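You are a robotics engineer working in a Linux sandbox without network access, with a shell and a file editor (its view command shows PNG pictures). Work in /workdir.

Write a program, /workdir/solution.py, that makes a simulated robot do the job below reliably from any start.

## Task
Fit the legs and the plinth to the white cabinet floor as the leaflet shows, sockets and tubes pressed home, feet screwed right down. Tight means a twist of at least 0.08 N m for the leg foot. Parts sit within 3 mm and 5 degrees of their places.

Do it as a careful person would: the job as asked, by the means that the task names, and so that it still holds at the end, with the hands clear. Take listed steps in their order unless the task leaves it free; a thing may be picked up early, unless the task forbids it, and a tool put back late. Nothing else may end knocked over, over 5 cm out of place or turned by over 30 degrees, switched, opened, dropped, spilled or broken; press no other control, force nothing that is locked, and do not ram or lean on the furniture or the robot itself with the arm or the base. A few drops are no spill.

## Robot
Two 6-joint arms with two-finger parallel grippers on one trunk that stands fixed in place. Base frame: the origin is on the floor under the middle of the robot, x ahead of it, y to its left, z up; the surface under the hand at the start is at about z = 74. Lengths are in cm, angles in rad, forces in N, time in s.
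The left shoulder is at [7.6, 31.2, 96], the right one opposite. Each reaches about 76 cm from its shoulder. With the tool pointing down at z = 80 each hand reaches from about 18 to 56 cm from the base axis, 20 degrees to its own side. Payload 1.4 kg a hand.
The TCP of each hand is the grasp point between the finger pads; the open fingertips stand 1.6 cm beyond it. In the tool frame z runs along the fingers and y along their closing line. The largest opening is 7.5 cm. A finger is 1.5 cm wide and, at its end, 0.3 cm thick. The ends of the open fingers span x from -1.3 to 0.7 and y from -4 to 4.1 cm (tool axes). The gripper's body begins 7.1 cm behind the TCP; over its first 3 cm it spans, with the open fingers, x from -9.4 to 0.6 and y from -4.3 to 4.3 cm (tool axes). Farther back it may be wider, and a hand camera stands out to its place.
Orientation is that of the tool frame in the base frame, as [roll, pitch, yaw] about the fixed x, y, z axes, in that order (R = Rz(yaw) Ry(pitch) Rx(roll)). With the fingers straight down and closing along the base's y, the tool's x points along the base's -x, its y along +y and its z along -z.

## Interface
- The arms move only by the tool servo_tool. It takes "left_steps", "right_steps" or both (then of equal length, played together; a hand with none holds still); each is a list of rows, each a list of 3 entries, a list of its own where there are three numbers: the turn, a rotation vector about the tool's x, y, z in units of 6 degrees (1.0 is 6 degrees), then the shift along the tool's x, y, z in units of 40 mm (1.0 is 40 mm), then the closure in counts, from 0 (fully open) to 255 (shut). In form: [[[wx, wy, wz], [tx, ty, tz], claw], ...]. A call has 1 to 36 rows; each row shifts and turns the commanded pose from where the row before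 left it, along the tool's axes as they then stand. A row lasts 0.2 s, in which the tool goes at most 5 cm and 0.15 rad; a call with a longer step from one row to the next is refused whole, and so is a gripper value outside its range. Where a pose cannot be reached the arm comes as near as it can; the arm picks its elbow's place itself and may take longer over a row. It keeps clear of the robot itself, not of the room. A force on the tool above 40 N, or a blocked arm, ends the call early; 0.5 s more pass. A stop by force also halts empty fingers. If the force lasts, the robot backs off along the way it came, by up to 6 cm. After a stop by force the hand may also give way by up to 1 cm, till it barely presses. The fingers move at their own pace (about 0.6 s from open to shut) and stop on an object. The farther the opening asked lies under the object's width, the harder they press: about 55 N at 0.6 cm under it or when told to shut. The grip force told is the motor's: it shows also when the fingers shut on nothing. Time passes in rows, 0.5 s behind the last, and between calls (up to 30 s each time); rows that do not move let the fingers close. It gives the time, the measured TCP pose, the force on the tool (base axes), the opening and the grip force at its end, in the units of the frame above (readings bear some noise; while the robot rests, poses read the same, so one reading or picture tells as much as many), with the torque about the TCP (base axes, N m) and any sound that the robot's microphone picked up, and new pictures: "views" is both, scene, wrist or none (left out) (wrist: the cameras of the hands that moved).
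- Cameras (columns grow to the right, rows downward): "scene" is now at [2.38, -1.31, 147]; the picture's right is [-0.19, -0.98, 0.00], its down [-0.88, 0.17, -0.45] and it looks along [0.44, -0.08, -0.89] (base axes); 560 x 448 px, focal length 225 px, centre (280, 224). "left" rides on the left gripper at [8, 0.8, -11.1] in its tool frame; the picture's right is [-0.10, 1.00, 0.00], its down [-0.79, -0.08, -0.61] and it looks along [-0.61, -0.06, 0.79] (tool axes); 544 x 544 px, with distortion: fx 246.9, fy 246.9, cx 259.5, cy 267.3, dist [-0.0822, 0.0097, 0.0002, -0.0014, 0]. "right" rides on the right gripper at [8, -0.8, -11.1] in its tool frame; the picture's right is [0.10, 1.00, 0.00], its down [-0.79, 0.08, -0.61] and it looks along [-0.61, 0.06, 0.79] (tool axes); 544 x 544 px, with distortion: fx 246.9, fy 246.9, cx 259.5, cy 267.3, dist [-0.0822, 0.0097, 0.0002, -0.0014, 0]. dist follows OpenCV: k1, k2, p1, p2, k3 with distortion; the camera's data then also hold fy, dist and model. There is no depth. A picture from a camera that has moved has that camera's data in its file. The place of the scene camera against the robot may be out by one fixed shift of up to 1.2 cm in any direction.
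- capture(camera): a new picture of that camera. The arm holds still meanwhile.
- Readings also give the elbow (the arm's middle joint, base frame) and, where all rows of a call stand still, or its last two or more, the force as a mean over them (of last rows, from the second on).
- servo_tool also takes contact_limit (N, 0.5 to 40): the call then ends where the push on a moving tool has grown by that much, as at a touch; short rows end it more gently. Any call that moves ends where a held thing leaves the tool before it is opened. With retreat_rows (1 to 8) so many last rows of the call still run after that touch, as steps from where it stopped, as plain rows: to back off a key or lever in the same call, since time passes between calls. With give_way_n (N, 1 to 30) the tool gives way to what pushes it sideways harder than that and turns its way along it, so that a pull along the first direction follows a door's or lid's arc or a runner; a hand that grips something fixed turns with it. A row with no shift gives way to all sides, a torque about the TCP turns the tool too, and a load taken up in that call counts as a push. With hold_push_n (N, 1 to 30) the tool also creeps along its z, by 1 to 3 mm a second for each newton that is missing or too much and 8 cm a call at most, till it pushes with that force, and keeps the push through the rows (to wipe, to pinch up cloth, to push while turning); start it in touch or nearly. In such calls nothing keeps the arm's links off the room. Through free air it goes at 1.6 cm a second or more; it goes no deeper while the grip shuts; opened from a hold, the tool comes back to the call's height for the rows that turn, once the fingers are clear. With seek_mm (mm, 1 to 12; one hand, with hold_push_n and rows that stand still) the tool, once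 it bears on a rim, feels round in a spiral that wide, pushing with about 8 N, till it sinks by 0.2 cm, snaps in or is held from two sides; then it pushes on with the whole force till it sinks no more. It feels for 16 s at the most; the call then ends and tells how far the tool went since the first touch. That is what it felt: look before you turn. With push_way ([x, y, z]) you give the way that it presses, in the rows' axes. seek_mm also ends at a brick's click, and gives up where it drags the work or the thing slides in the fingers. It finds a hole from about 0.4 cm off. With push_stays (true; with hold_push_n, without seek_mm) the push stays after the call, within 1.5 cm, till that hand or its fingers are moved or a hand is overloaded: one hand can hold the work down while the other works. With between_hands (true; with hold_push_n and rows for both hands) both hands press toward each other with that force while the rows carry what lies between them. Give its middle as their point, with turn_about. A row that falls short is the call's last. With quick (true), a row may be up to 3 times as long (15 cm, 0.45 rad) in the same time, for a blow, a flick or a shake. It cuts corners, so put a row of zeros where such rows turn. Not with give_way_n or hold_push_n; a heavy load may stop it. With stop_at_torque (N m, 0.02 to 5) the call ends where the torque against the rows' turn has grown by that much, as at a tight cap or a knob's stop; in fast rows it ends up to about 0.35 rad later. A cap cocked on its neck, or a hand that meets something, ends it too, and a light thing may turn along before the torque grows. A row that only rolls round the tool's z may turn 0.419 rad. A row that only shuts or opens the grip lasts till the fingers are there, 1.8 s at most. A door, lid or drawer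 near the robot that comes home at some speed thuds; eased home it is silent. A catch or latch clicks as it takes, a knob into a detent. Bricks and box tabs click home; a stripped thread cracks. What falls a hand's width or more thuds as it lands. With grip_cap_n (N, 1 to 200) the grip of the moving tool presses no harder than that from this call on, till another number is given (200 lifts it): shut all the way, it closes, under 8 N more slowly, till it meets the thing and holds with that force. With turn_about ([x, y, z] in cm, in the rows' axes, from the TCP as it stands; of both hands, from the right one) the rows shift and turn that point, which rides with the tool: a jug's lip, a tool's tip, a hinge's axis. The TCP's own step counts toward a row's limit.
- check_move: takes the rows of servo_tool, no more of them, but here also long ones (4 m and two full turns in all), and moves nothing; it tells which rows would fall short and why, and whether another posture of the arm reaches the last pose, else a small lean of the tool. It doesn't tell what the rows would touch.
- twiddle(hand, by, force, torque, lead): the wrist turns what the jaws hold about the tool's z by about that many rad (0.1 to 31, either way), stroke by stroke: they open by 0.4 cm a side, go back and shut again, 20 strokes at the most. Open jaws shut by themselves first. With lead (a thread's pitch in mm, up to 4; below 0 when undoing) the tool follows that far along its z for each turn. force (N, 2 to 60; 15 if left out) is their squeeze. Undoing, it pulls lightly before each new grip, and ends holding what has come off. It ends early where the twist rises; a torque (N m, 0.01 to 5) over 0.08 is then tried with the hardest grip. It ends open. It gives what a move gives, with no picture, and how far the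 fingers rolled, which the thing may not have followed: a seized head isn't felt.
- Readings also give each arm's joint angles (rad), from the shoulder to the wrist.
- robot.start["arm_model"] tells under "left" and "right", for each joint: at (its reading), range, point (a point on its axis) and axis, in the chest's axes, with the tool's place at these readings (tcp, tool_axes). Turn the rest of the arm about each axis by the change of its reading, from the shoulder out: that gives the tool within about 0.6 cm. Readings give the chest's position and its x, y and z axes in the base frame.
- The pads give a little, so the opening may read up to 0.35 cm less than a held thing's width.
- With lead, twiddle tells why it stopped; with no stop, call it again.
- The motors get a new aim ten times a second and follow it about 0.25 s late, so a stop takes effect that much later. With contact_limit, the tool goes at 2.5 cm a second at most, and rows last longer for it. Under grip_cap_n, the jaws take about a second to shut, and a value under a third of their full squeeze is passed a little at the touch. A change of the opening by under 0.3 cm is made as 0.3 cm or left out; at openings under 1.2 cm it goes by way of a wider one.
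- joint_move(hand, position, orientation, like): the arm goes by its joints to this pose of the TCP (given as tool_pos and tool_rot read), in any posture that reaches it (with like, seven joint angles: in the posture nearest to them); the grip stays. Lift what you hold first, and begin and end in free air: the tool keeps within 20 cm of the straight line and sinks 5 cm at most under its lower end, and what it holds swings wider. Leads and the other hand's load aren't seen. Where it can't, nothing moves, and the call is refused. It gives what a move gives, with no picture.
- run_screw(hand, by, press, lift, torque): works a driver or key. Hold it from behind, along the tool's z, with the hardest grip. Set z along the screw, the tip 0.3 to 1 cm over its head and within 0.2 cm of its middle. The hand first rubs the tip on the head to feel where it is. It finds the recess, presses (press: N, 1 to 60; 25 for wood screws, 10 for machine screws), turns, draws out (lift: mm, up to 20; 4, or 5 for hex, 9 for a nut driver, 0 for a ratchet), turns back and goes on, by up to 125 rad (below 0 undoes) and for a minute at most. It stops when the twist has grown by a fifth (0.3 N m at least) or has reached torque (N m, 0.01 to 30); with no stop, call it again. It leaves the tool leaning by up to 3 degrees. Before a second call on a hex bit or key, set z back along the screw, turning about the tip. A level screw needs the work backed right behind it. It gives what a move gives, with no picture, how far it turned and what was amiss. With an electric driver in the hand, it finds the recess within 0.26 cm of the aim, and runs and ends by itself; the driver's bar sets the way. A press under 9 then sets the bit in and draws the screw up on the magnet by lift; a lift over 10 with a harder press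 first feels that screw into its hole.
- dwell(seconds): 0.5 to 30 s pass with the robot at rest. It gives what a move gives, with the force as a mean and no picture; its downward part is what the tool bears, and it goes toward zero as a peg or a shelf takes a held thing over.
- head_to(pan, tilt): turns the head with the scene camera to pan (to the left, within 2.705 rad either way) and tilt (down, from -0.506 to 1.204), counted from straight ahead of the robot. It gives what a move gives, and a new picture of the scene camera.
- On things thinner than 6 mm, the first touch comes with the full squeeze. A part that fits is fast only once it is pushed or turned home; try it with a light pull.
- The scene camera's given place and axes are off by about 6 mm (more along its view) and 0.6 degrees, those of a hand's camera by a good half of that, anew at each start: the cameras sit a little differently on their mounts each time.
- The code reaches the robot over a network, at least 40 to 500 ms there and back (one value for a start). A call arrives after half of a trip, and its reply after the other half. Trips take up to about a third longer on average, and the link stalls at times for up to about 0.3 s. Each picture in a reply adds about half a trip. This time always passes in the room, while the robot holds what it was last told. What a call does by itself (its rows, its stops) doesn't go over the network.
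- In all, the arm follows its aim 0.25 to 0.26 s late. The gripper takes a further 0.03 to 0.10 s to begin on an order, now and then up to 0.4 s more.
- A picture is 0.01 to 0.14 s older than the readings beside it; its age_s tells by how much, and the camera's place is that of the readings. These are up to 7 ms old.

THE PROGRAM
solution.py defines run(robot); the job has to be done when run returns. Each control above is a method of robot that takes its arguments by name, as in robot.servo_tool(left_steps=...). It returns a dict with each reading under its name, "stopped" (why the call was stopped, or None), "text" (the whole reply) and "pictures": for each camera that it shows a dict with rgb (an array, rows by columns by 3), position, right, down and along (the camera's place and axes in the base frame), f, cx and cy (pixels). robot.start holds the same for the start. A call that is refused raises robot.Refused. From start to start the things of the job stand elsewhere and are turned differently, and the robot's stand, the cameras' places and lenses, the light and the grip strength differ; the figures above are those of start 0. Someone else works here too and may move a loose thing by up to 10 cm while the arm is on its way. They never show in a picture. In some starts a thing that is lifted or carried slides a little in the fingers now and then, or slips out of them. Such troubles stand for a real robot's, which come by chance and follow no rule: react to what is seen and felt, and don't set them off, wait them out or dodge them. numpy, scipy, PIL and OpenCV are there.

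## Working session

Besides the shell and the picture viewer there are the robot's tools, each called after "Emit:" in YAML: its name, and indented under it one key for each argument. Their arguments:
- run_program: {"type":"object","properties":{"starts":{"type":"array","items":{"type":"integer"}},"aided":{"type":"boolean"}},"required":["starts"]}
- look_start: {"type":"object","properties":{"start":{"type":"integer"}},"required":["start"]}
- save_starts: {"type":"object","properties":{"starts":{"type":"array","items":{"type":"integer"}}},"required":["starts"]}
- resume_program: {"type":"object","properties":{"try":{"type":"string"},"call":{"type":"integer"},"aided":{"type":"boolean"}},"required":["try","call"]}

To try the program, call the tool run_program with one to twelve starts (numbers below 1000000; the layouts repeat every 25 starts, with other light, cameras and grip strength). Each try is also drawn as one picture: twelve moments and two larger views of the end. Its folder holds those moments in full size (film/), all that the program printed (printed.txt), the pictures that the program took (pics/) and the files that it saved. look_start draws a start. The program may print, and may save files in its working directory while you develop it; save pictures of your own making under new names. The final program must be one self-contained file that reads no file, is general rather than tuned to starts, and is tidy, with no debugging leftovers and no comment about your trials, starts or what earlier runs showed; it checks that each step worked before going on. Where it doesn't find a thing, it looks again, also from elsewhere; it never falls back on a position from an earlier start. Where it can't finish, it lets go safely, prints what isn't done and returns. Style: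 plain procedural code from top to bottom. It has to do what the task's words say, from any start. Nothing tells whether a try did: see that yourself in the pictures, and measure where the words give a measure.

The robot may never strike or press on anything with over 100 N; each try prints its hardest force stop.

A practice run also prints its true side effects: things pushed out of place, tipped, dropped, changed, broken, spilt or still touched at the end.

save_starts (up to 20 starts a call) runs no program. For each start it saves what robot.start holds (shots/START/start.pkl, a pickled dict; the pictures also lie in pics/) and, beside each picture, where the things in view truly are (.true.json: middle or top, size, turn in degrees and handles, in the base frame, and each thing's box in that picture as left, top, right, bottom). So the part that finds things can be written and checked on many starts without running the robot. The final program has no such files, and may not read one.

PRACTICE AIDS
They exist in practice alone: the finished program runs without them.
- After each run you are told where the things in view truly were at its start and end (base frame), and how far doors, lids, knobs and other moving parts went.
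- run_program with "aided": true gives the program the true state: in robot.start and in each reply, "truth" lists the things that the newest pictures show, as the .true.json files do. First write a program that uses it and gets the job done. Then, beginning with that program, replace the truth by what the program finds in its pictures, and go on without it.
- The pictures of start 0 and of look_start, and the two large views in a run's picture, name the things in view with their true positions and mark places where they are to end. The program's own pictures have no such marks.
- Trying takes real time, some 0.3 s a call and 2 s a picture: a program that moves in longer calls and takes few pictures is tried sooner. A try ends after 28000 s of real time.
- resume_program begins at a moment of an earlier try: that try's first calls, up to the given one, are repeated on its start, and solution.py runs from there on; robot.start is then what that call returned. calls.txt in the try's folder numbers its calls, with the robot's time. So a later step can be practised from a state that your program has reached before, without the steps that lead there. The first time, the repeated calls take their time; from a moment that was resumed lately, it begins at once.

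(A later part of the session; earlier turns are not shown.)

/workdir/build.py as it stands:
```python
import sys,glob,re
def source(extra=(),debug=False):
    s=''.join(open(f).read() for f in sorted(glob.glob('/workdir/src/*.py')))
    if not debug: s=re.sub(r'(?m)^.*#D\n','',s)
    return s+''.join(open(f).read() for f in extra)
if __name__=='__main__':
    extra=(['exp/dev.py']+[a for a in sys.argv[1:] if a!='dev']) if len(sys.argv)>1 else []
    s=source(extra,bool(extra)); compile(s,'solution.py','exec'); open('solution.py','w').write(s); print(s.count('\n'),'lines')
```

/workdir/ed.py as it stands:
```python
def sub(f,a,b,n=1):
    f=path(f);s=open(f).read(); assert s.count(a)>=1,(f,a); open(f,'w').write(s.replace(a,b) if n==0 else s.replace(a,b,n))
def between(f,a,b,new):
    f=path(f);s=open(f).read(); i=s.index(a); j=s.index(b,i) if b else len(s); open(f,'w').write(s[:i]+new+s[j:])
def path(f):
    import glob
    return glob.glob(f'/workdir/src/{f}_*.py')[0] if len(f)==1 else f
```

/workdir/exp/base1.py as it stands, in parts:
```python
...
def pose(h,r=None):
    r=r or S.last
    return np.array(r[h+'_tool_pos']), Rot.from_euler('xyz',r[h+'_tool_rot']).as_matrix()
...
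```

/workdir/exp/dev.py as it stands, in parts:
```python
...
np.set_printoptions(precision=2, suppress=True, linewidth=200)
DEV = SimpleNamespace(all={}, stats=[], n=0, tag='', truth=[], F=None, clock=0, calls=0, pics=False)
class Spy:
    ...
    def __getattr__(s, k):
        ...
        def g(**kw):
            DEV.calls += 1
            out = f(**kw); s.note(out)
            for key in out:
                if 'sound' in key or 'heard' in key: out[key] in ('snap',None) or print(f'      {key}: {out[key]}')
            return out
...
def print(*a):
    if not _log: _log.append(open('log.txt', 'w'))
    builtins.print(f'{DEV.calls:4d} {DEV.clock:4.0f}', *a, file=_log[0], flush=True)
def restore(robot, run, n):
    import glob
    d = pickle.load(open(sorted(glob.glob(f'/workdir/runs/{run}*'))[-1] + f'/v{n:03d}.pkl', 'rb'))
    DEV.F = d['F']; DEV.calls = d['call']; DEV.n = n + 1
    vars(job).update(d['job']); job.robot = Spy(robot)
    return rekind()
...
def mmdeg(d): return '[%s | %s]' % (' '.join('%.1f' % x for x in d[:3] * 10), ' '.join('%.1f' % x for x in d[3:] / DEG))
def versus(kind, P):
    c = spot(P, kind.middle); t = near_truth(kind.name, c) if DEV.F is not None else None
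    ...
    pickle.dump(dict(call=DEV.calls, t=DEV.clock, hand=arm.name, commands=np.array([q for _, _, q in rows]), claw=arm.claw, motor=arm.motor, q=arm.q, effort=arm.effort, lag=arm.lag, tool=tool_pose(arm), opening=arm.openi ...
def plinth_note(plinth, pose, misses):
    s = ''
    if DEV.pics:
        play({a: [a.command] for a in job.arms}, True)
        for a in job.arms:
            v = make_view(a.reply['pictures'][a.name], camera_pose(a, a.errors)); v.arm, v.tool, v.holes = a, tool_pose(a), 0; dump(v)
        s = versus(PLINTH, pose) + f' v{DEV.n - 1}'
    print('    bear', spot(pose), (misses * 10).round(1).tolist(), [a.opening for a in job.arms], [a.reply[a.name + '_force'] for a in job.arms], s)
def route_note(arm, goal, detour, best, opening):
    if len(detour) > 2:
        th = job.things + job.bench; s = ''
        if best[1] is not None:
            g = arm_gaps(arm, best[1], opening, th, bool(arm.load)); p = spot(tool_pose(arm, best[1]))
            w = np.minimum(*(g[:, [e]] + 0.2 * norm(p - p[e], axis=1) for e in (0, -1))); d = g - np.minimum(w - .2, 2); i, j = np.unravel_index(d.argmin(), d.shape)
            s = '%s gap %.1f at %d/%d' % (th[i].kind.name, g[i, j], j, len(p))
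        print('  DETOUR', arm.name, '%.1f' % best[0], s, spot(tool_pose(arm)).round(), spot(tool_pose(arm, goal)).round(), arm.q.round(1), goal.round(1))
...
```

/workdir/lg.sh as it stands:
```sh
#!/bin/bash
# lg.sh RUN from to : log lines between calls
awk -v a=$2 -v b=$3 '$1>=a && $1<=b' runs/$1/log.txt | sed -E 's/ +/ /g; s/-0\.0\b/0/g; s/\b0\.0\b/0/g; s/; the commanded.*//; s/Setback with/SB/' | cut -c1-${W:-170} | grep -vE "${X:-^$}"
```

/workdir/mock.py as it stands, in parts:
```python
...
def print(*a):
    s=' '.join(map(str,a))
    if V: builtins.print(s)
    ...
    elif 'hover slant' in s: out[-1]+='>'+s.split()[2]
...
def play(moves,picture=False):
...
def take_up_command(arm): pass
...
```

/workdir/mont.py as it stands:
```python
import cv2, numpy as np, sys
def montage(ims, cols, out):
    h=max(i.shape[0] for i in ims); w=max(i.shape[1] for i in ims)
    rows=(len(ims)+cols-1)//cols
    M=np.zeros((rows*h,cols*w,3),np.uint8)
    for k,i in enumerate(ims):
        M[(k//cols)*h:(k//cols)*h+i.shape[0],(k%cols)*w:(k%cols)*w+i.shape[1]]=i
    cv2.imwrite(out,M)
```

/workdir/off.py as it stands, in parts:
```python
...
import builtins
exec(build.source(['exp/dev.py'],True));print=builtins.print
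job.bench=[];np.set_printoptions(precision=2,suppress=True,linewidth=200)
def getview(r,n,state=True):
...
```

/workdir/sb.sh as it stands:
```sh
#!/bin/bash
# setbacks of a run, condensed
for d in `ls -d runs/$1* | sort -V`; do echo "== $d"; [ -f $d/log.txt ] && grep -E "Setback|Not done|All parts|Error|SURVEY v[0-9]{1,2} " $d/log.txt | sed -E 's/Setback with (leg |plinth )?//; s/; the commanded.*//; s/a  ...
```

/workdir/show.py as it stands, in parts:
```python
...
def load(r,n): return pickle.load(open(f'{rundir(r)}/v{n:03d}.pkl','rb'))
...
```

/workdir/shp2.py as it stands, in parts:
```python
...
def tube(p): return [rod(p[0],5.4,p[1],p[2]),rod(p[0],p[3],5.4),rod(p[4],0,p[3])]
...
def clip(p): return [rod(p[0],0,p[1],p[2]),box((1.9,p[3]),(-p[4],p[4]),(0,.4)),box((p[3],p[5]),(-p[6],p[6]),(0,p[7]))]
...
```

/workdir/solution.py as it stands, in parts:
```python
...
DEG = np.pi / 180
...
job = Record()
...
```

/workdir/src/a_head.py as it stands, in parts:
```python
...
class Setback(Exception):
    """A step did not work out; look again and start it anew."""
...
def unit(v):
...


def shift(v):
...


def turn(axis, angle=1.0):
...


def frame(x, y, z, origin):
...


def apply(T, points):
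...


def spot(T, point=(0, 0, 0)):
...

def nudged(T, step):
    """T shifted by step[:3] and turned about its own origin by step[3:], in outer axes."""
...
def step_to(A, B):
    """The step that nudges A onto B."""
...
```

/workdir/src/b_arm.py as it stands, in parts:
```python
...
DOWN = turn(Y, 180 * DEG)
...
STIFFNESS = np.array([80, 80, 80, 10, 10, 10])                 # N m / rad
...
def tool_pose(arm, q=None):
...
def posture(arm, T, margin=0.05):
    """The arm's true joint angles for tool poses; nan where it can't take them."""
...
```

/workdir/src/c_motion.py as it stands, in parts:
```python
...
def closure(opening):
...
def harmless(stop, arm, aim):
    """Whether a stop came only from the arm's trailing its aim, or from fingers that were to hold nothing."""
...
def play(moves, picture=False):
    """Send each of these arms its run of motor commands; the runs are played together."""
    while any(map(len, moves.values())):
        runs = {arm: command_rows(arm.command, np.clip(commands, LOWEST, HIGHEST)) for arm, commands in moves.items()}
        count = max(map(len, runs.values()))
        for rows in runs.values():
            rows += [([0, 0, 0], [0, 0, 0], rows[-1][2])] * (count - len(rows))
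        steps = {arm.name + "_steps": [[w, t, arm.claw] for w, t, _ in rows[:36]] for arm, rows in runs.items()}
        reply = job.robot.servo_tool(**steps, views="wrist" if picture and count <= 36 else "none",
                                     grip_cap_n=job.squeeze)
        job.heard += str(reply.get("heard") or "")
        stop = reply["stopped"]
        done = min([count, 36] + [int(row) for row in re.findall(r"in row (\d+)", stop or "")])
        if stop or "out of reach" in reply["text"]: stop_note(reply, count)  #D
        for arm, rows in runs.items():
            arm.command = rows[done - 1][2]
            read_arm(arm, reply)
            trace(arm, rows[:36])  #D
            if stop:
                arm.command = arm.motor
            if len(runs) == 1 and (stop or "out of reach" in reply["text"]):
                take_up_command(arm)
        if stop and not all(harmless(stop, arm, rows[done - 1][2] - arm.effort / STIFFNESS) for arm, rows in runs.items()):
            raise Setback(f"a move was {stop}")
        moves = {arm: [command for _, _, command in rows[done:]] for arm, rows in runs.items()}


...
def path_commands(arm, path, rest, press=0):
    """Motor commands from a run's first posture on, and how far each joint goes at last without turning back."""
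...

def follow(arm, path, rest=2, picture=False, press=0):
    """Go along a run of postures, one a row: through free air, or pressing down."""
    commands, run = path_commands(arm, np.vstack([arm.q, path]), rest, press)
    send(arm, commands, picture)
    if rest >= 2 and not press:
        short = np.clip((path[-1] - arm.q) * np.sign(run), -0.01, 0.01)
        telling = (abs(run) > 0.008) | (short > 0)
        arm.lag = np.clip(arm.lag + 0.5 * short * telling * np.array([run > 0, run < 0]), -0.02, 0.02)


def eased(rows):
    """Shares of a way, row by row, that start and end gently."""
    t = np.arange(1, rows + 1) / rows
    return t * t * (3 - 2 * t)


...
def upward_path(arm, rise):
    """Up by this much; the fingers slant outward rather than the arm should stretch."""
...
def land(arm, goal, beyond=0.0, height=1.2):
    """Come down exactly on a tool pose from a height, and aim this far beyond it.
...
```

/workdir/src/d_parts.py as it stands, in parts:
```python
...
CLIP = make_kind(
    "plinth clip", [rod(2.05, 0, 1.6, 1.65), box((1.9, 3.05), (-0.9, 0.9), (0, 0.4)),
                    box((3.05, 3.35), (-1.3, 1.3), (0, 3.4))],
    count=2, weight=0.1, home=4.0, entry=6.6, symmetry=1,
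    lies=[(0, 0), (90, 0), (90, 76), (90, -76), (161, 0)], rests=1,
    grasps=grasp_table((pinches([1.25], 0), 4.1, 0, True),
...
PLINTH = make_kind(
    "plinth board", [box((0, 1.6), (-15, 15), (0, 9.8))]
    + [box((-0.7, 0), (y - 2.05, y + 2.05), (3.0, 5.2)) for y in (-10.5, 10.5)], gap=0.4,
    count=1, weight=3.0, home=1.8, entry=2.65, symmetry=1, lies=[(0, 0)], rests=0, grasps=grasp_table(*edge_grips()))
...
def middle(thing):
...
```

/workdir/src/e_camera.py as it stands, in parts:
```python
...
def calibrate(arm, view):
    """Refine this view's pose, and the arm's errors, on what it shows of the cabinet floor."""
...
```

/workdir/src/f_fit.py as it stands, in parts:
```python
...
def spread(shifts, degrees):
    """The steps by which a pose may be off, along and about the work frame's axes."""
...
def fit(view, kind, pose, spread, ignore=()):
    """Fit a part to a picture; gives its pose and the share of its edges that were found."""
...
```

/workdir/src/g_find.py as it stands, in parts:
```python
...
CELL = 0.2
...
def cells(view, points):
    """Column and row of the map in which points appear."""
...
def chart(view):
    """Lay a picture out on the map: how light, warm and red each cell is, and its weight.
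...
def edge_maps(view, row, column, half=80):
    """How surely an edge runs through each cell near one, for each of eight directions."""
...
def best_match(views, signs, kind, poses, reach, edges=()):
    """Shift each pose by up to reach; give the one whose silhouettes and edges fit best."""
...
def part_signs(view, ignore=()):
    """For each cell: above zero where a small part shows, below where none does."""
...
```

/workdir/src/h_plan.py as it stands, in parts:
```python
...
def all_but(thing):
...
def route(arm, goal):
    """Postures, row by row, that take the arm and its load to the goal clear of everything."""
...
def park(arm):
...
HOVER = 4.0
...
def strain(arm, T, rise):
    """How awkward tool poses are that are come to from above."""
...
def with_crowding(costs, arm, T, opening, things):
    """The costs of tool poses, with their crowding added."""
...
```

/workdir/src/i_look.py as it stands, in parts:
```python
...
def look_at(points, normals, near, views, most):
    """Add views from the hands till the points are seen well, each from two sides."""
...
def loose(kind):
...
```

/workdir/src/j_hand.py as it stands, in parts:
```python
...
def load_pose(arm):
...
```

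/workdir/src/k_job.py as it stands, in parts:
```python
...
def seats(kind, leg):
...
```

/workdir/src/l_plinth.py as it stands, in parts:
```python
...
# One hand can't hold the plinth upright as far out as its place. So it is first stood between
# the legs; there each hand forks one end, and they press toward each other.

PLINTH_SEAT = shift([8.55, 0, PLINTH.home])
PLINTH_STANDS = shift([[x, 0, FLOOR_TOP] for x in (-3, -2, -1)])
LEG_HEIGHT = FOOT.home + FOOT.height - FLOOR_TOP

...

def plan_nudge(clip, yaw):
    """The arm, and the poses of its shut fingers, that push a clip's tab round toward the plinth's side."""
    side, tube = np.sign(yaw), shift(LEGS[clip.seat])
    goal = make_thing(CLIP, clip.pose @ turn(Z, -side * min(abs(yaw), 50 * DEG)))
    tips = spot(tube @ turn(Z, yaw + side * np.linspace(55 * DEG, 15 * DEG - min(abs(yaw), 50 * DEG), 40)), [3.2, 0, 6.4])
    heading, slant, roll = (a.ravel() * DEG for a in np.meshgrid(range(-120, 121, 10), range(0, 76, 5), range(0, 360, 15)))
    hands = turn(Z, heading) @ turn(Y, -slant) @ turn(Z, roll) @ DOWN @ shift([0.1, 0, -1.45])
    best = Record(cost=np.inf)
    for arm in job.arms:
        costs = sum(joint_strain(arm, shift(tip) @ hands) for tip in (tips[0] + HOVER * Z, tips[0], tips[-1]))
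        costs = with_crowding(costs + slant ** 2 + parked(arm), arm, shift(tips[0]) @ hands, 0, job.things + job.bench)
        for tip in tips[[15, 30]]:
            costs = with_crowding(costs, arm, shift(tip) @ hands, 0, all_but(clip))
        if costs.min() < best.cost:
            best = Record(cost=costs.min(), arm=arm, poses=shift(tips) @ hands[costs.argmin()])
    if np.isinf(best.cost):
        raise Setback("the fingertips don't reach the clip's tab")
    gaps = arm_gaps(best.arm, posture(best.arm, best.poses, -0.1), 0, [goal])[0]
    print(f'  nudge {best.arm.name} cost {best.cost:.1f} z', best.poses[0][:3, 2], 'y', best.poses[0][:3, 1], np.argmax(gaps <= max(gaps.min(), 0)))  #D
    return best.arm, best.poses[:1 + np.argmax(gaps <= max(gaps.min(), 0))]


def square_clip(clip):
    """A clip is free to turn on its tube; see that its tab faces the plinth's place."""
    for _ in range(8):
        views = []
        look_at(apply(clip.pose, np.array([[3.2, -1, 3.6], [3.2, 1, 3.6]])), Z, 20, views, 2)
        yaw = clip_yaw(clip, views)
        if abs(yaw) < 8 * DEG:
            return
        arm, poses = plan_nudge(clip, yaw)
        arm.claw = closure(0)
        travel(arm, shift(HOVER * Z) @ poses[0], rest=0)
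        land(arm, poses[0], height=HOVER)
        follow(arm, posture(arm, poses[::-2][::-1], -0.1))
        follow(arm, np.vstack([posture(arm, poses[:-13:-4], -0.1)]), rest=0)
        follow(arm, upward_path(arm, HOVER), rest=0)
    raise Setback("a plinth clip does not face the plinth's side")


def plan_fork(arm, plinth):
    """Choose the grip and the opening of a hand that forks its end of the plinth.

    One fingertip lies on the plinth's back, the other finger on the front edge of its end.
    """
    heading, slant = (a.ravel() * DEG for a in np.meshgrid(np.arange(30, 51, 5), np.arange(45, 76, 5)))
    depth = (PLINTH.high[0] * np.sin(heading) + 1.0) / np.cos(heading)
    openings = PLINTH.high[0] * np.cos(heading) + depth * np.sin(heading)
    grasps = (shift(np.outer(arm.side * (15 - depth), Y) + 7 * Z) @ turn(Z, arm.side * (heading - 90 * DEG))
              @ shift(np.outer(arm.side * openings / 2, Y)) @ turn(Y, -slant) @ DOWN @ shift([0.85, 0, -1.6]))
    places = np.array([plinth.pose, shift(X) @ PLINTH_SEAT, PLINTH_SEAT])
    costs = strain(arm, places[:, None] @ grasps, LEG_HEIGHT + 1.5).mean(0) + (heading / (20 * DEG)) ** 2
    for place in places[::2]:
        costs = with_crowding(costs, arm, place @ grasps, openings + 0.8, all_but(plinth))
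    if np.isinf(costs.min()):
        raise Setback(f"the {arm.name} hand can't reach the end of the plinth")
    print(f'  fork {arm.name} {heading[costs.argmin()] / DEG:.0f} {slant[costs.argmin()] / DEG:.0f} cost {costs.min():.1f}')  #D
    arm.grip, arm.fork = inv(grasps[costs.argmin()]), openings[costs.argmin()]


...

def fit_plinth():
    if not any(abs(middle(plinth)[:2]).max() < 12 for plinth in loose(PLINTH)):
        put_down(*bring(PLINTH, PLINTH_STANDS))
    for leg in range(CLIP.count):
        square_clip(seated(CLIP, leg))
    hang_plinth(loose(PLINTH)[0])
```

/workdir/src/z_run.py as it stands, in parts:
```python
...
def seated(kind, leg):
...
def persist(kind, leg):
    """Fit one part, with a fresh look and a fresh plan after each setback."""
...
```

```bash
cd /workdir && cat > /tmp/a.py <<'E'
exec(open('off.py').read())
def clip_yaw(clip, views):
    signs = [part_signs(view, [clip]) for view in views]
    edges = [(edge_maps(view, *cells(view, middle(clip))[::-1].astype(int)), view.unexplained) for view in views]
    yaws=np.arange(-180, 180, 3);s=''
    for e in ((),edges):
        m=np.array([best_match(views, signs, CLIP, [p], CELL, e).merit for p in seats(CLIP, clip.seat) @ turn(Z, yaws * DEG)])
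        s+=' yaw %d %.1f/%.1f'%(yaws[m.argmax()],m.max(),m[abs(yaws-yaws[m.argmax()])>15].max())
    print(s,versus(CLIP,clip.pose))
for r,leg,nss in ((2,1,[(75,),(80,),(115,),(80,115)]),(2,0,[(95,),(114,),(95,114)]),(3,0,[(62,),(66,),(62,66)]),(3,1,[(70,),(76,),(70,76)])):
    for ns in nss:
        vs=[chart(getview(f'024_start{r}',n)) for n in ns];DEV.n=ns[-1]+1;print(r,ns,end='');clip_yaw(seated(CLIP,leg),vs)
E
python3 /tmp/a.py
```

```text
2 (75,) yaw 3 -0.2/-1.1 yaw 0 11.7/5.0 <0.5 1.0 -0.0 y-92 t0/0>
2 (80,) yaw -138 -0.7/-1.2 yaw -141 4.8/4.0 <2.5 -5.0 -0.0 y-44 t0/0>
2 (115,) yaw 48 1.1/0.8 yaw 51 11.2/6.1 <2.5 -5.0 -0.0 y-43 t0/0>
2 (80, 115) yaw 45 -0.3/-1.3 yaw 51 12.1/7.3 <2.5 -5.0 -0.0 y-43 t0/0>
2 (95,) yaw -108 -1.7/-1.7 yaw -69 0.3/0.3 <0.5 -1.0 -0.0 y-87 t0/0>
2 (114,) yaw 9 -0.9/-1.2 yaw 6 4.9/1.7 <0.5 -1.0 -0.0 y-87 t0/0>
2 (95, 114) yaw -126 -3.0/-3.0 yaw 6 5.1/0.8 <0.5 -1.0 -0.0 y-87 t0/0>
3 (62,) yaw 27 -1.1/-1.5 yaw 21 7.3/6.1 <0.5 -2.0 -0.0 y-69 t0/0>
3 (66,) yaw 33 0.0/-0.8 yaw 21 9.3/3.3 <0.5 -2.0 -0.0 y-69 t0/0>
3 (62, 66) yaw 33 -1.6/-3.0 yaw 21 16.2/4.0 <0.5 -2.0 -0.0 y-69 t0/0>
3 (70,) yaw -123 1.0/0.2 yaw -6 3.7/1.3 <-0.5 1.0 -0.0 y-92 t0/0>
3 (76,) yaw -54 0.2/0.2 yaw -6 14.4/7.3 <-0.5 1.0 -0.0 y-92 t1/0>
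3 (70, 76) yaw -87 -0.4/-1.9 yaw -6 16.4/-0.6 <-0.5 1.0 -0.0 y-92 t1/0>
```

```bash
cd /workdir && cat > /tmp/p.py <<'E'
from ed import *
between('l','def clip_yaw','def plan_nudge','''def clip_yaw(clip):
    """Look from both sides how far a clip is turned on its tube."""
    poses, views = seats(CLIP, clip.seat) @ turn(Z, np.arange(0, 360, 3) * DEG), []
    for _ in range(3):
        sides = np.array([-Y, Y]) @ clip.pose[:3, :3].T
        look_at(spot(clip.pose, [3.2, 0, 2.5]) + 1.6 * sides, unit(sides + 1.3 * Z), 14, views, 2)
        signs = [part_signs(view, [clip]) for view in views]
        edges = [(edge_maps(view, *cells(view, middle(clip))[::-1].astype(int)), view.unexplained) for view in views]
        best = best_match(views, signs, CLIP, poses, CELL, edges)
        print(f'  clip {clip.seat} v{DEV.n - 1} {len(views)} yaw {np.arctan2(best.pose[1, 0], best.pose[0, 0]) / DEG:.0f} merit {best.merit:.1f}', versus(CLIP, best.pose))  #D
        if best.merit > 7:
            break
    clip.pose = max(poses, key=lambda pose: pose[:3, 0] @ best.pose[:3, 0])
    return np.arctan2(clip.pose[1, 0], clip.pose[0, 0])


''')
between('l','''        views = []
        look_at(apply(clip.pose''','        if abs(yaw) < 8','''        yaw = clip_yaw(clip)
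''')
sub('l','follow(arm, np.vstack([posture(arm, poses[:-13:-4], -0.1)]), rest=0)','follow(arm, posture(arm, poses[:-13:-4], -0.1), rest=0)')
E
python3 /tmp/p.py; cat > exp/e21.py <<'E'
import traceback
def run(robot):
    restore(robot, '024_start2', 112)
    job.squeeze = 200
    try:
        DEV.pics = True
        print(persist(PLINTH, 0))
        for a in job.arms: park(a)
    except Exception:
        print(traceback.format_exc()[-900:])
E
python3 build.py exp/e21.py; python3 -c "
from show import load
exec(open('off.py').read());print(load('024_start2',112)['call'])"
```

```text
2427 lines
557
```

Emit:
resume_program:
  try: "024_start2"
  call: 557
  aided: true

```text
start 2: the program ran to its end; ended at 5008 s after 829 calls; force stops 1, the hardest at 40 N; side effects: none; picture: runs/025_start2/film.png
truly, at the start (base frame, cm): plinth clip middle [68.7, -12.0, 75.7], turned -175.0 degrees; plinth clip middle [66.3, -35.9, 75.7], turned -105.0 degrees; plinth board middle [49.0, -45.6, 78.9], turned -180.0 degrees; leg socket middle [34.6, 23.5, 75.6], turned -11.0 degrees; leg tube middle [53.9, 21.8, 75.6], turned 87.0 degrees; leg foot middle [49.1, -53.1, 75.7], turned 129.0 degrees; leg socket middle [46.4, 38.5, 75.6], turned 142.0 degrees; leg tube middle [66.4, 23.5, 75.6], turned 41.0 degrees; leg foot middle [56.6, -26.5, 75.7], turned -152.0 degrees; leg socket middle [46.9, 16.3, 75.6], turned -14.0 degrees; leg tube middle [60.6, 32.2, 75.6], turned 134.0 degrees; leg foot middle [28.9, -33.8, 75.7], turned 60.0 degrees; leg socket middle [43.3, 28.1, 75.6], turned 3.0 degrees; leg tube middle [65.5, 46.1, 75.6], turned 40.0 degrees; leg foot middle [53.3, -39.3, 75.7], turned -98.0 degrees; cabinet floor middle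 [49.5, -4.0, 74.9], turned -90.0 degrees
truly, at the end (base frame, cm): plinth clip middle [55.2, 6.7, 80.0], turned -77.0 degrees; plinth clip middle [55.9, -14.4, 80.2], turned -93.0 degrees; plinth board middle [60.7, -2.7, 80.7], turned -77.0 degrees; leg socket middle [54.9, -14.5, 77.0], turned -90.0 degrees; leg tube middle [55.2, -14.4, 80.9], turned -115.0 degrees; leg foot middle [40.9, 6.5, 84.2], turned 13.0 degrees; leg socket middle [54.7, 6.5, 76.7], turned -90.0 degrees; leg tube middle [41.0, -14.5, 80.4], turned -165.0 degrees; leg foot middle [54.4, 6.5, 84.4], turned -126.0 degrees; leg socket middle [41.0, 6.5, 76.5], turned -90.0 degrees; leg tube middle [41.0, 6.5, 80.4], turned 170.0 degrees; leg foot middle [41.0, -14.5, 84.2], turned 48.0 degrees; leg socket middle [41.0, -14.5, 76.5], turned -90.0 degrees; leg tube middle [54.5, 6.5, 80.6], turned -135.0 degrees; leg foot middle [55.6, -14.4, 84.6], turned 94.0 degrees
```

```bash
cd /workdir; W=190 ./lg.sh 025_start2 557 660 | head -75; ./sb.sh 025
```

```text
 557 2008 take plinth board [ 0. -42. 5.] right slant 15 moves 1 cost 7
 559 2012 close v113 0.51 cover 0.75 cal 0 0.80 0 [-1.5 2.6 0 | 0 0 1.1] <3.7 -0.4 0 y-180 t0/0>
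 562 2020 shut 1.46 [1.8 -0.1 1.1 | 0.2 0 -0.2]
 565 2029 in hand v114 cal 0 0.81 1 still 0.84 [-0.4 0 -4.9 | 0 0 0.1] <-0.4 2.4 -4.6 y-89 t0/0> slid 0.96 [-0.1 0.1 -4.3 | 1.0 -0.1 0] <-0.3 1.6 -4.0 y-89 t0/1>
 565 2029 hover slant 15 v114 q [ 0.58 0.84 -0.58 1.12 0.24 -0.96]
 573 2052 clip 0 v116 2 yaw 6 merit 16.8 <0.5 1.7 0 y-87 t0/0>
 578 2074 clip 1 v118 2 yaw 45 merit 24.7 <0.6 1.6 0 y-43 t0/0>
 578 2074 nudge left cost 4.0 z [ 0.31 -0.85 -0.42] y [ 0.74 0.49 -0.45] 32
 591 2124 clip 1 v120 2 yaw 3 merit 15.7 <-0.5 2.3 0 y-87 t0/0>
 591 2124 fork left 30 45 cost 3.8
 592 2131 close v121 0.63 cover 0.21 cal 0 0.77 1 [2.8 -4.6 -0.1 | 0 0 -0.1] <1.3 -1.6 -0.1 y-90 t0/0>
 592 2131 fork right 30 45 cost 3.7
 593 2137 close v122 0.64 cover 0.07 cal 0 0.76 3 [0.4 3.0 -0.1 | 0 0 -0.2] <1.7 1.3 -0.2 y-90 t0/0>
 599 2152 bear [-2.68 -0.17 1.78] [[0.9, -0.4, 2.1], [-5.9, 10.0, 0.1]] [2.53, 2.2] [[0.7, 5.2, -0.8], [1.7, -6.0, -0.5]] <4.7 -2.7 -0.2 y-92 t0/0> v124
 601 2158 bear [-2.68 -0.17 13.28] [[5.8, 5.7, 1.0], [-9.4, 8.3, -3.7]] [2.58, 2.13] [[5.7, 4.8, -5.4], [-2.2, -8.5, -7.3]] <3.7 -4.7 2.8 y-94 t1/0> v126
 603 2163 bear [ 9.55 0. 13.3 ] [[7.3, 6.7, 5.9], [-5.0, 10.6, -3.0]] [2.6, 2.15] [[-15.3, 9.0, -6.2], [-18.6, -6.0, -5.7]] <-1.0 -7.0 0 y-93 t2/0> v128
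 605 2168 bear [9.55 0. 6.05] [[5.5, 2.5, 4.2], [-4.5, 6.8, 0.2]] [2.56, 2.17] [[2.0, 9.4, 2.0], [-4.4, -8.8, 2.2]] <0 -3.0 -0.5 y-92 t2/0> v130
 607 2171 bear [9.25 0. 5.75] [[8.1, 4.3, 4.8], [-2.0, 7.4, -1.0]] [2.58, 2.2] [[15.8, 7.5, -1.8], [11.5, -10.5, -1.9]] <-3.0 -4.0 -0.5 y-92 t3/0> v132
 609 2174 bear [8.95 0. 5.45] [[2.7, 3.6, -2.6], [-5.3, 6.4, -5.9]] [2.56, 2.2] [[14.2, 7.2, -2.4], [9.0, -8.2, -2.8]] <2.0 -3.0 5.5 y-92 t1/0> v134
 611 2176 bear [8.95 0. 5.45] [[2.2, 2.7, -2.5], [-5.8, 5.1, -6.6]] [2.55, 2.2] [[2.8, 6.4, -2.9], [-6.0, -7.3, -2.8]] <3.0 -2.0 5.5 y-92 t1/0> v136
 613 2179 bear [8.95 0. 5.45] [[1.8, 1.9, -2.2], [-5.1, 4.2, -6.2]] [2.55, 2.2] [[6.6, 5.4, -2.1], [-8.1, -6.0, -2.2]] <3.0 -1.0 4.5 y-92 t1/0> v138
 615 2182 bear [8.95 0. 5.45] [[0.8, 1.0, -1.7], [-4.2, 3.7, -5.0]] [2.53, 2.22] [[1.6, 7.0, -3.8], [-4.9, -6.3, -2.7]] <3.0 -1.0 4.5 y-91 t1/0> v140
 617 2185 bear [8.95 0. 5.45] [[0.6, 0.5, -1.3], [-3.5, 3.9, -4.2]] [2.51, 2.22] [[2.6, 6.2, -4.2], [-7.4, -6.9, -4.2]] <3.0 -1.0 3.5 y-91 t1/0> v142
 619 2187 bear [8.95 0. 5.45] [[-0.2, 0.7, -1.0], [-3.1, 3.9, -3.6]] [2.49, 2.22] [[0.9, 6.8, -5.6], [-8.9, -7.0, -4.5]] <3.0 -1.0 3.5 y-91 t0/0> v144
 621 2190 bear [8.95 0. 5.45] [[-0.8, 0.5, -0.8], [-1.4, 3.7, -2.6]] [2.47, 2.24] [[-0.3, 6.9, -4.1], [-4.0, -6.4, -4.7]] <2.0 -1.0 2.5 y-90 t0/0> v146
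 622 2192 STOP 5 stopped in row 3 (left hand): the held thing left the tool
 624 2195 bear [8.4 0. 5.05] [[-2.3, -6.5, 10.1], [15.7, -0.9, 16.5]] [2.15, 2.34] [[14.3, 9.1, -1.3], [12.5, -9.1, -2.5]] <-7.5 2.0 -12.5 y-86 t3/0> v148
 626 2199 bear [8.4 0. 3.45] [[-4.4, -7.0, 10.6], [19.9, -1.7, 20.5]] [2.13, 2.36] [[3.7, 7.4, 3.2], [-8.7, -7.6, 0.7]] <-8.5 2.0 -14.5 y-85 t4/0> v150
 628 2203 bear [9.55 0. 6.05] [[-13.2, -6.8, 11.4], [19.5, 4.8, 23.8]] [2.49, 2.28] [[-13.8, 7.3, -2.6], [-15.0, -5.4, -3.4]] <-2.0 -3.0 -13.5 y-82 t4/0> v152
 630 2206 bear [9.25 0. 5.75] [[-10.1, -6.1, 1.9], [20.2, 4.8, 18.8]] [2.56, 2.26] [[14.1, 5.3, -0.7], [13.1, -7.4, -2.1]] <-3.0 -2.0 -5.5 y-83 t5/0> v154
 632 2210 bear [8.95 0. 5.45] [[-6.8, -4.4, -2.1], [15.4, 5.0, 12.8]] [2.62, 2.19] [[13.1, 4.1, -1.7], [9.5, -7.3, -3.6]] <-3.0 -2.0 -0.5 y-84 t5/0> v156
 634 2214 bear [8.2 0. 5.05] [[-0.6, -5.2, -4.1], [14.2, -0.3, 10.7]] [2.64, 2.56] [[14.7, 3.0, -3.2], [13.0, -5.8, 0.2]] <-6.5 -1.0 6.5 y-86 t5/0> v158
 636 2218 bear [8.2 0. 3.45] [[-0.5, -4.9, 2.3], [14.9, 1.0, 12.7]] [2.62, 2.56] [[3.3, 3.6, 3.0], [3.6, -3.4, 3.6]] <-7.5 -2.0 1.5 y-86 t5/0> v160
 638 2222 bear [9.55 0.2 6.05] [[-11.8, -2.6, -6.4], [4.5, 2.9, 4.0]] [2.62, 2.55] [[-12.0, 4.5, -3.2], [-9.1, -5.0, -0.9]] <6.0 -4.0 10.5 y-86 t2/0> v162
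 640 2225 bear [9.25 0.2 5.75] [[-8.5, -3.4, -6.9], [6.6, 1.6, 4.3]] [2.62, 2.55] [[15.2, 4.2, -1.6], [10.8, -4.9, -2.8]] <3.0 -3.0 11.5 y-86 t3/0> v164
 642 2228 bear [8.95 0.2 5.45] [[-5.9, -3.2, -3.3], [6.8, 0.5, 6.3]] [2.66, 2.55] [[14.9, 3.2, -2.1], [15.9, -3.3, -2.1]] <1.0 -2.0 8.5 y-86 t3/0> v166
 644 2231 bear [8.95 0.2 5.45] [[-6.8, -4.1, -4.0], [5.6, 0.3, 7.6]] [2.68, 2.49] [[-2.1, 3.4, -3.5], [2.1, -2.3, -0.5]] <2.0 -2.0 7.5 y-86 t3/0> v168
 646 2233 bear [8.95 0.2 5.45] [[-6.3, -3.3, -3.5], [5.4, 0.6, 7.5]] [2.68, 2.49] [[-1.5, 2.6, -4.5], [4.3, -2.5, 0.3]] <2.0 -2.0 7.5 y-87 t3/0> v170
 648 2237 bear [8.95 0.2 5.45] [[-5.8, -2.0, -3.4], [3.3, 0.7, 6.4]] [2.7, 2.49] [[9.5, -0.1, -1.9], [-2.8, -2.2, -1.0]] <3.0 -2.0 7.5 y-87 t3/0> v172
 650 2240 bear [8.3 0.2 5.05] [[-0.2, 1.3, 1.1], [8.0, 1.4, 5.4]] [2.74, 2.49] [[13.7, -0.5, -3.6], [15.6, -3.5, -1.3]] <-2.5 -4.0 5.5 y-87 t4/0> v174
 652 2244 bear [8.3 0.2 3.45] [[1.0, 1.5, 12.4], [8.7, 1.7, 6.7]] [2.75, 2.47] [[0.8, -0.2, 3.2], [4.7, -1.4, 5.0]] <-4.5 -5.0 -1.5 y-87 t4/0> v176
 654 2248 bear [ 9.55 -0.2 6.05] [[-10.1, 1.8, 3.2], [-2.6, 2.4, -3.9]] [2.75, 2.47] [[-19.3, 6.4, -4.8], [-9.2, 0.2, -0.6]] <9.0 -5.0 9.5 y-87 t2/0> v178
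 656 2251 bear [ 9.25 -0.2 5.75] [[-6.4, 0.8, 2.9], [-0.4, 0.2, -1.1]] [2.75, 2.47] [[7.9, 0, -0.8], [17.1, -3.4, -1.5]] <6.0 -3.0 8.5 y-87 t2/0> v180
 658 2254 bear [ 8.95 -0.2 5.45] [[-3.8, 0.3, -2.7], [1.6, -1.1, -3.4]] [2.75, 2.49] [[10.6, -1.4, -0.6], [9.9, -2.4, -4.0]] <4.0 -2.0 12.5 y-88 t2/0> v182
 660 2258 bear [ 8.3 -0.2 5.05] [[1.8, 0.5, 0.2], [5.0, -0.5, 2.3]] [2.77, 2.45] [[12.9, -2.2, -1.8], [14.4, -2.3, -3.3]] <-1.5 -2.0 7.5 y-88 t3/0> v184
== runs/025_start2
 663 2264 board 1: a move was stopped in row 5 (right hand): the held thing left the tool
 3 790 2738 board 1: a plinth clip does not face the plinth's side
 4 1111 3962 board 1: the plinth board is not where it was
 1373 4966 board 1: the fingers missed the plinth board
 1385 5001 board 1: the plinth board is not where it was
```

```bash
cd /workdir; python3 show.py 025_start2 121 122 145 146 147 148 >/dev/null; cat show.py | tail -8
```

```text
def rundir(r): return (glob.glob(f'/workdir/runs/{r}') or sorted(glob.glob(f'/workdir/runs/{r}*')))[-1]
def load(r,n): return pickle.load(open(f'{rundir(r)}/v{n:03d}.pkl','rb'))
def img(r,n,crop=True):
    d=load(r,n);im=d['rgb'][:,:,::-1]
    if 'hand' in d: im=im[::-1,::-1][140 if crop else 0:]
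    im=im.copy();cv2.putText(im,f"{n} {d['tag']}",(5,16),0,.5,(0,0,255));return im
if __name__=='__main__':
    montage([img(sys.argv[1],int(n)) for n in sys.argv[2:]],3,'v/a.png')
```

View /workdir/v/a.png

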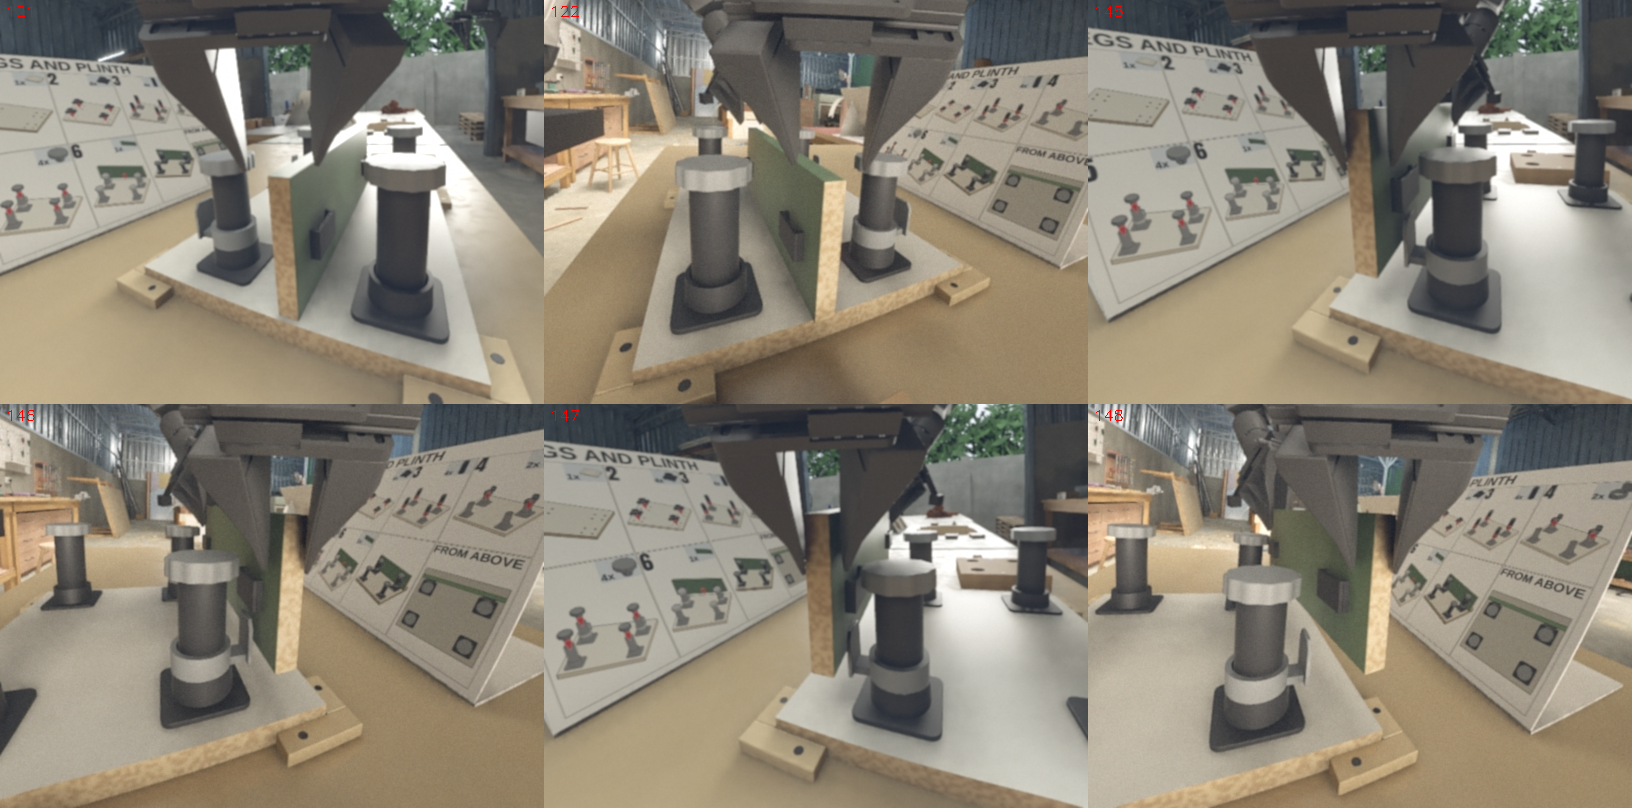

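```bash
cd /workdir && cat > /tmp/p.py <<'E'
from ed import *
sub('c','''            if len(runs) == 1 and (stop or "out of reach" in reply["text"]):
''','''            if stop or "out of reach" in reply["text"]:
''')
sub('c','harmless(stop, arm, rows[done - 1][2] - arm.effort / STIFFNESS)','harmless(stop, arm, rows[done - 1][2])')
between('c','def follow(','def eased(','''def follow_together(paths, rest=2, picture=False, press=0):
    """Take each of these arms along its run of postures, one a row: through free air, or pressing down."""
    runs = {arm: path_commands(arm, np.vstack([arm.q, path]), rest, press) for arm, path in paths.items()}
    play({arm: commands for arm, (commands, _) in runs.items()}, picture)
    for arm, (_, run) in runs.items() if rest >= 2 and not press else ():
        short = np.clip((paths[arm][-1] - arm.q) * np.sign(run), -0.01, 0.01)
        telling = (abs(run) > 0.008) | (short > 0)
        arm.lag = np.clip(arm.lag + 0.5 * short * telling * np.array([run > 0, run < 0]), -0.02, 0.02)


def follow(arm, path, **options):
    follow_together({arm: path}, **options)


''')
sub('l','# the legs; there each hand forks one end, and they press toward each other.','# the legs; there each hand pinches one end, askew.')
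sub('l','LEG_HEIGHT =','SLOTS = np.array([[0, 10.5, 4], [0, -10.5, 4]])\nLEG_HEIGHT =')
between('l','def plan_fork(','def fit_plinth(','''def plan_pinch(arm, plinth):
    """Choose how a hand takes its end of the plinth: as squarely as its reach allows."""
    heading, slant = (a.ravel() * DEG for a in np.meshgrid(np.arange(0, 46, 2.5), np.arange(40, 76, 5)))
    depth = (PLINTH.high[0] * np.sin(heading) + 1.1) / np.cos(heading)
    widths = PLINTH.high[0] * np.cos(heading) + depth * np.sin(heading)
    grasps = (shift(np.outer(arm.side * (15 - depth), Y) + 6.5 * Z) @ turn(Z, arm.side * (heading - 90 * DEG))
              @ shift(np.outer(arm.side * widths / 2, Y)) @ turn(Y, -slant) @ DOWN @ shift([0.85, 0, -1.6]))
    places = np.array([plinth.pose, shift(X) @ PLINTH_SEAT, PLINTH_SEAT])
    costs = strain(arm, places[:, None] @ grasps, LEG_HEIGHT + 1.5).mean(0) + (heading / (20 * DEG)) ** 2
    for place in places[::2]:
        costs = with_crowding(costs, arm, place @ grasps, widths + 0.8, all_but(plinth))
    if np.isinf(costs.min()):
        raise Setback(f"the {arm.name} hand can't reach the end of the plinth")
    print(f'  fork {arm.name} {heading[costs.argmin()] / DEG:.0f} {slant[costs.argmin()] / DEG:.0f} cost {costs.min():.1f}')  #D
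    arm.grip, arm.width = inv(grasps[costs.argmin()]), widths[costs.argmin()]


def joined(poses):
    """The plinth's pose from two, each of which is right at one slot."""
    left, right = map(spot, poses, SLOTS)
    along = unit(left - right)
    front = unit(np.cross(along, sum(poses)[:3, 2]))
    return frame(front, along, np.cross(front, along), (left + right) / 2) @ shift(-SLOTS.mean(0))


def see_plinth(plinth):
    """Set the plinth's pose by what each hand's camera shows of its own end."""
    poses, shares = zip(*(fit(hand_view(arm), PLINTH, plinth.pose, spread([0.3, 0.25, 0.3], [1, 2, 1]), [plinth])
                          for arm in job.arms))
    print(f'    see v{DEV.n - 1}', np.array(shares), mmdeg(step_to(plinth.pose, joined(poses))), 'seat', mmdeg(step_to(PLINTH_SEAT, joined(poses))), versus(PLINTH, joined(poses)))  #D
    if min(shares) < 0.35:
        job.things.remove(plinth)
        raise Setback("the plinth is not where it should be")
    plinth.pose = joined(poses)


def regrip(plinth):
    """See how the plinth sits in both hands."""
    see_plinth(plinth)
    for arm in job.arms:
        arm.grip = inv(tool_pose(arm)) @ plinth.pose


def bear(plinth, pose, rows, **options):
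    """Carry the plinth in both hands straight to a pose."""
    poses = nudged(plinth.pose, np.outer(eased(rows), step_to(plinth.pose, pose)))
    paths = {arm: posture(arm, poses @ inv(arm.grip), -0.1) for arm in job.arms}
    if any(np.isnan(path).any() for path in paths.values()):
        raise Setback("a pose is out of reach")
    follow_together(paths, **options)
    if min(arm.opening for arm in job.arms) < 1:
        job.things.remove(plinth)
        raise Setback("the plinth slipped from the hands")
    plinth.pose = joined([load_pose(arm) for arm in job.arms])
    plinth_note(plinth, pose)  #D
    if options.get("picture"):
        regrip(plinth)


def off_seat(plinth):
    return apply(plinth.pose, SLOTS) - apply(PLINTH_SEAT, SLOTS)


def hook_on(plinth):
    """Draw the plinth's back against the tabs and let its slots down on them; tells whether they went on."""
    for aside, pull in [(0, 0.4), (0, 0.7), (0.25, 0.55), (-0.25, 0.55), (0, 1.0)]:
        entry = shift([0, aside, PLINTH.entry]) @ PLINTH_SEAT @ turn(Y, -2 * DEG)
        bear(plinth, shift([1.2, 0, 2.4]) @ entry, 12, picture=True)
        bear(plinth, shift([0.7, 0, 1.2]) @ entry, 4)
        bear(plinth, shift([-pull, 0, 1.0]) @ entry, 5, rest=1)
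        bear(plinth, shift([-pull, 0, -1.3]) @ entry, 8, rest=1, picture=True)
        if np.all(off_seat(plinth)[:, ::2] < [0.4, PLINTH.entry - 0.5]):
            return True
        bear(plinth, shift(1.2 * Z) @ entry, 6, rest=1)
    return False


def let_down(plinth):
    """Lower the hooked plinth onto the cabinet floor, midway in the play of its slots."""
    aside = 0
    for _ in range(4):
        bear(plinth, shift([0, aside, 0.8]) @ PLINTH_SEAT, 4, rest=1)
        bear(plinth, shift([0, aside, -0.6]) @ PLINTH_SEAT, 6, rest=1, picture=True)
        if abs(plinth.pose[1, 3]) < 0.12 and off_seat(plinth)[:, 2].max() < 0.2:
            break
        aside -= 0.8 * plinth.pose[1, 3]


def hang_plinth(plinth):
    for arm in sorted(job.arms, key=parked):
        plan_pinch(arm, plinth)
        arm.claw = closure(arm.width + 1.5)
        take_up_command(arm)
        follow(arm, route(arm, posture(arm, shift(1.3 * HOVER * Z) @ plinth.pose @ inv(arm.grip), 0)))
    see_plinth(plinth)
    stand = plinth.pose
    for arm in job.arms:
        land(arm, stand @ inv(arm.grip), height=HOVER)
    for arm in job.arms:
        arm.claw, job.squeeze = closure(0), 20
    play({arm: [arm.command] * 5 for arm in job.arms}, picture=True)
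    regrip(plinth)
    for arm in job.arms:
        arm.thrust = PLINTH.weight / 2 * Z - 4 * arm.side * Y
    way = [shift((LEG_HEIGHT + 1.5) * Z) @ pose for pose in (stand, shift(1.2 * X) @ PLINTH_SEAT)]
    for pose in way:
        bear(plinth, pose, 16, picture=True)
    hooked = hook_on(plinth)
    if hooked:
        let_down(plinth)
    for pose in [] if hooked else way[::-1] + [shift(-0.3 * Z) @ stand]:
        bear(plinth, pose, 16, picture=True)
    for arm in job.arms:
        arm.thrust = 0
    play({arm: [arm.motor] * 2 for arm in job.arms})
    for arm in job.arms:
        arm.claw, job.squeeze = closure(arm.opening + 0.8), 200
    play({arm: [arm.command] * 3 for arm in job.arms})
    follow_together({arm: upward_path(arm, 1.3 * HOVER) for arm in job.arms}, picture=True)
    see_plinth(plinth)
    if np.any(abs(off_seat(plinth)) > [0.35, 0.25, 0.3]):
        raise Setback("the plinth does not hang in its place")
    plinth.seat, plinth.fast = 0, True


''')
between('exp/dev.py','def plinth_note','def route_note','''def plinth_note(plinth, pose):
    print('    bear', spot(pose), mmdeg(step_to(pose, plinth.pose)), [a.opening for a in job.arms], [a.reply[a.name + '_force'][1] for a in job.arms])
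''')
sub('exp/dev.py','''            DEV.calls += 1
''','''            DEV.calls += 1
            if DEV.calls > DEV.limit or DEV.setbacks > DEV.most: raise RuntimeError('dev limit')
''')
sub('exp/dev.py','calls=0, pics=False)','calls=0, pics=False, limit=1100, setbacks=0, most=9)')
sub('exp/dev.py','''    if not _log: _log''','''    DEV.setbacks += str(a[0]).startswith('Setback') if a else 0
    if not _log: _log''')
sub('z',"arm.claw, job.squeeze","arm.claw, job.squeeze") if 0 else None
sub('l','arm.claw, job.squeeze = closure(arm.opening + 0.8), 200\n    play({arm: [arm.command] * 3 for arm in job.arms})\n','arm.claw = closure(arm.opening + 0.8)\n    play({arm: [arm.command] * 3 for arm in job.arms})\n    job.squeeze = 200\n')
sub('l','''    for arm in job.arms:
        arm.claw, job.squeeze = closure(0), 20
''','''    job.squeeze = 20
    for arm in job.arms:
        arm.claw = closure(0)
''')
E
python3 /tmp/p.py; cat > /tmp/a.py <<'E'
exec(open('off.py').read())
for n in range(121,176,4):
    vs=[getview('025_start2',k) for k in (n,n+1)];DEV.n=n+2
    def hand_view(arm):
        v=[v for v in vs if v.arm.name==arm.name][0]
        if n>121: calibrate(arm,v)
        return v
    p=loose(PLINTH)[0]
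    if n>121: p.pose=joined([load_pose(a) for a in job.arms])
    try: see_plinth(p)
    except Setback as e: print(e)
E
python3 /tmp/a.py
```

```text
    see v122 [0.71 0.71] [0.7 2.2 -1.1 | 0.1 -0.1 0.1] seat [-112.1 -2.4 -1.2 | 0.1 -0.1 0.0] <1.8 0.5 -1.2 y-90 t0/0>
    see v126 [0.71 0.74] [0.6 0.8 -0.4 | -1.3 0.8 1.1] seat [-114.6 2.6 113.8 | -0.2 0.8 -4.1] <2.1 -0.6 1.7 y-94 t1/1>
    see v130 [0.72 0.72] [1.9 1.8 -1.5 | -0.4 -0.6 1.1] seat [13.4 3.2 42.6 | 0.8 -1.7 -2.5] <1.9 -0.6 -0.3 y-92 t2/2>
    see v134 [0.62 0.68] [1.8 2.5 -1.8 | -0.2 -0.7 0.7] seat [4.2 4.5 30.0 | 0.8 -0.3 -2.0] <1.9 0.6 -1.0 y-92 t1/1>
    see v138 [0.64 0.62] [1.2 1.5 -1.1 | -0.3 -0.3 0.5] seat [3.0 1.7 31.4 | 0.9 0.2 -1.7] <2.1 -0.1 -0.7 y-92 t1/1>
    see v142 [0.67 0.61] [1.2 1.6 -1.6 | -0.2 -0.0 0.0] seat [3.1 1.4 32.4 | 0.7 0.4 -1.1] <2.5 -0.3 -0.6 y-91 t1/1>
    see v146 [0.69 0.64] [1.5 1.4 -1.8 | -0.2 0.1 -0.3] seat [4.6 1.2 33.6 | 0.2 0.3 -0.2] <2.8 0.1 -0.5 y-90 t0/0>
    see v150 [0.61 0.7 ] [1.4 -0.4 -1.6 | 0.5 -0.4 -2.3] seat [11.1 -3.7 30.3 | -2.0 -2.9 5.7] <1.5 0.3 -0.6 y-85 t4/4>
    see v154 [0.6  0.57] [-1.3 3.9 -5.0 | -0.4 -1.3 -2.8] seat [13.3 -3.0 45.4 | -5.1 -2.7 7.4] <0.7 -0.2 0.4 y-83 t5/6>
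    see v158 [0.6  0.52] [0.8 -1.3 -6.0 | -0.7 -1.2 -2.6] seat [6.7 -7.7 30.1 | -4.9 -3.5 2.8] <0.6 -4.3 4.0 y-86 t5/6>
    see v162 [0.53 0.58] [-0.9 -1.2 -4.2 | -0.8 -1.3 -3.1] seat [4.2 -1.8 37.6 | -3.8 -0.7 2.7] <-0.5 -4.4 5.5 y-86 t2/4>
    see v166 [0.58 0.47] [0.2 1.1 -6.9 | -0.9 -0.9 -1.6] seat [4.8 -1.4 31.3 | -3.5 -1.4 3.0] <0.6 -2.2 3.3 y-86 t3/4>
    see v170 [0.59 0.46] [0.4 -0.0 -6.2 | -0.8 -0.9 -1.7] seat [3.8 -3.3 32.9 | -4.0 -1.5 2.4] <0.4 -3.7 3.9 y-87 t3/4>
    see v174 [0.59 0.65] [2.3 3.7 -8.4 | 0.4 -2.0 0.2] seat [5.5 3.9 27.3 | -0.9 -3.6 2.8] <2.4 -1.2 0.4 y-87 t4/4>
```

```bash
cd /workdir && sed -i 's/DEV.pics = True/DEV.most = 1; DEV.limit = 680/' exp/e21.py && python3 build.py exp/e21.py
```

```text
2439 lines
```

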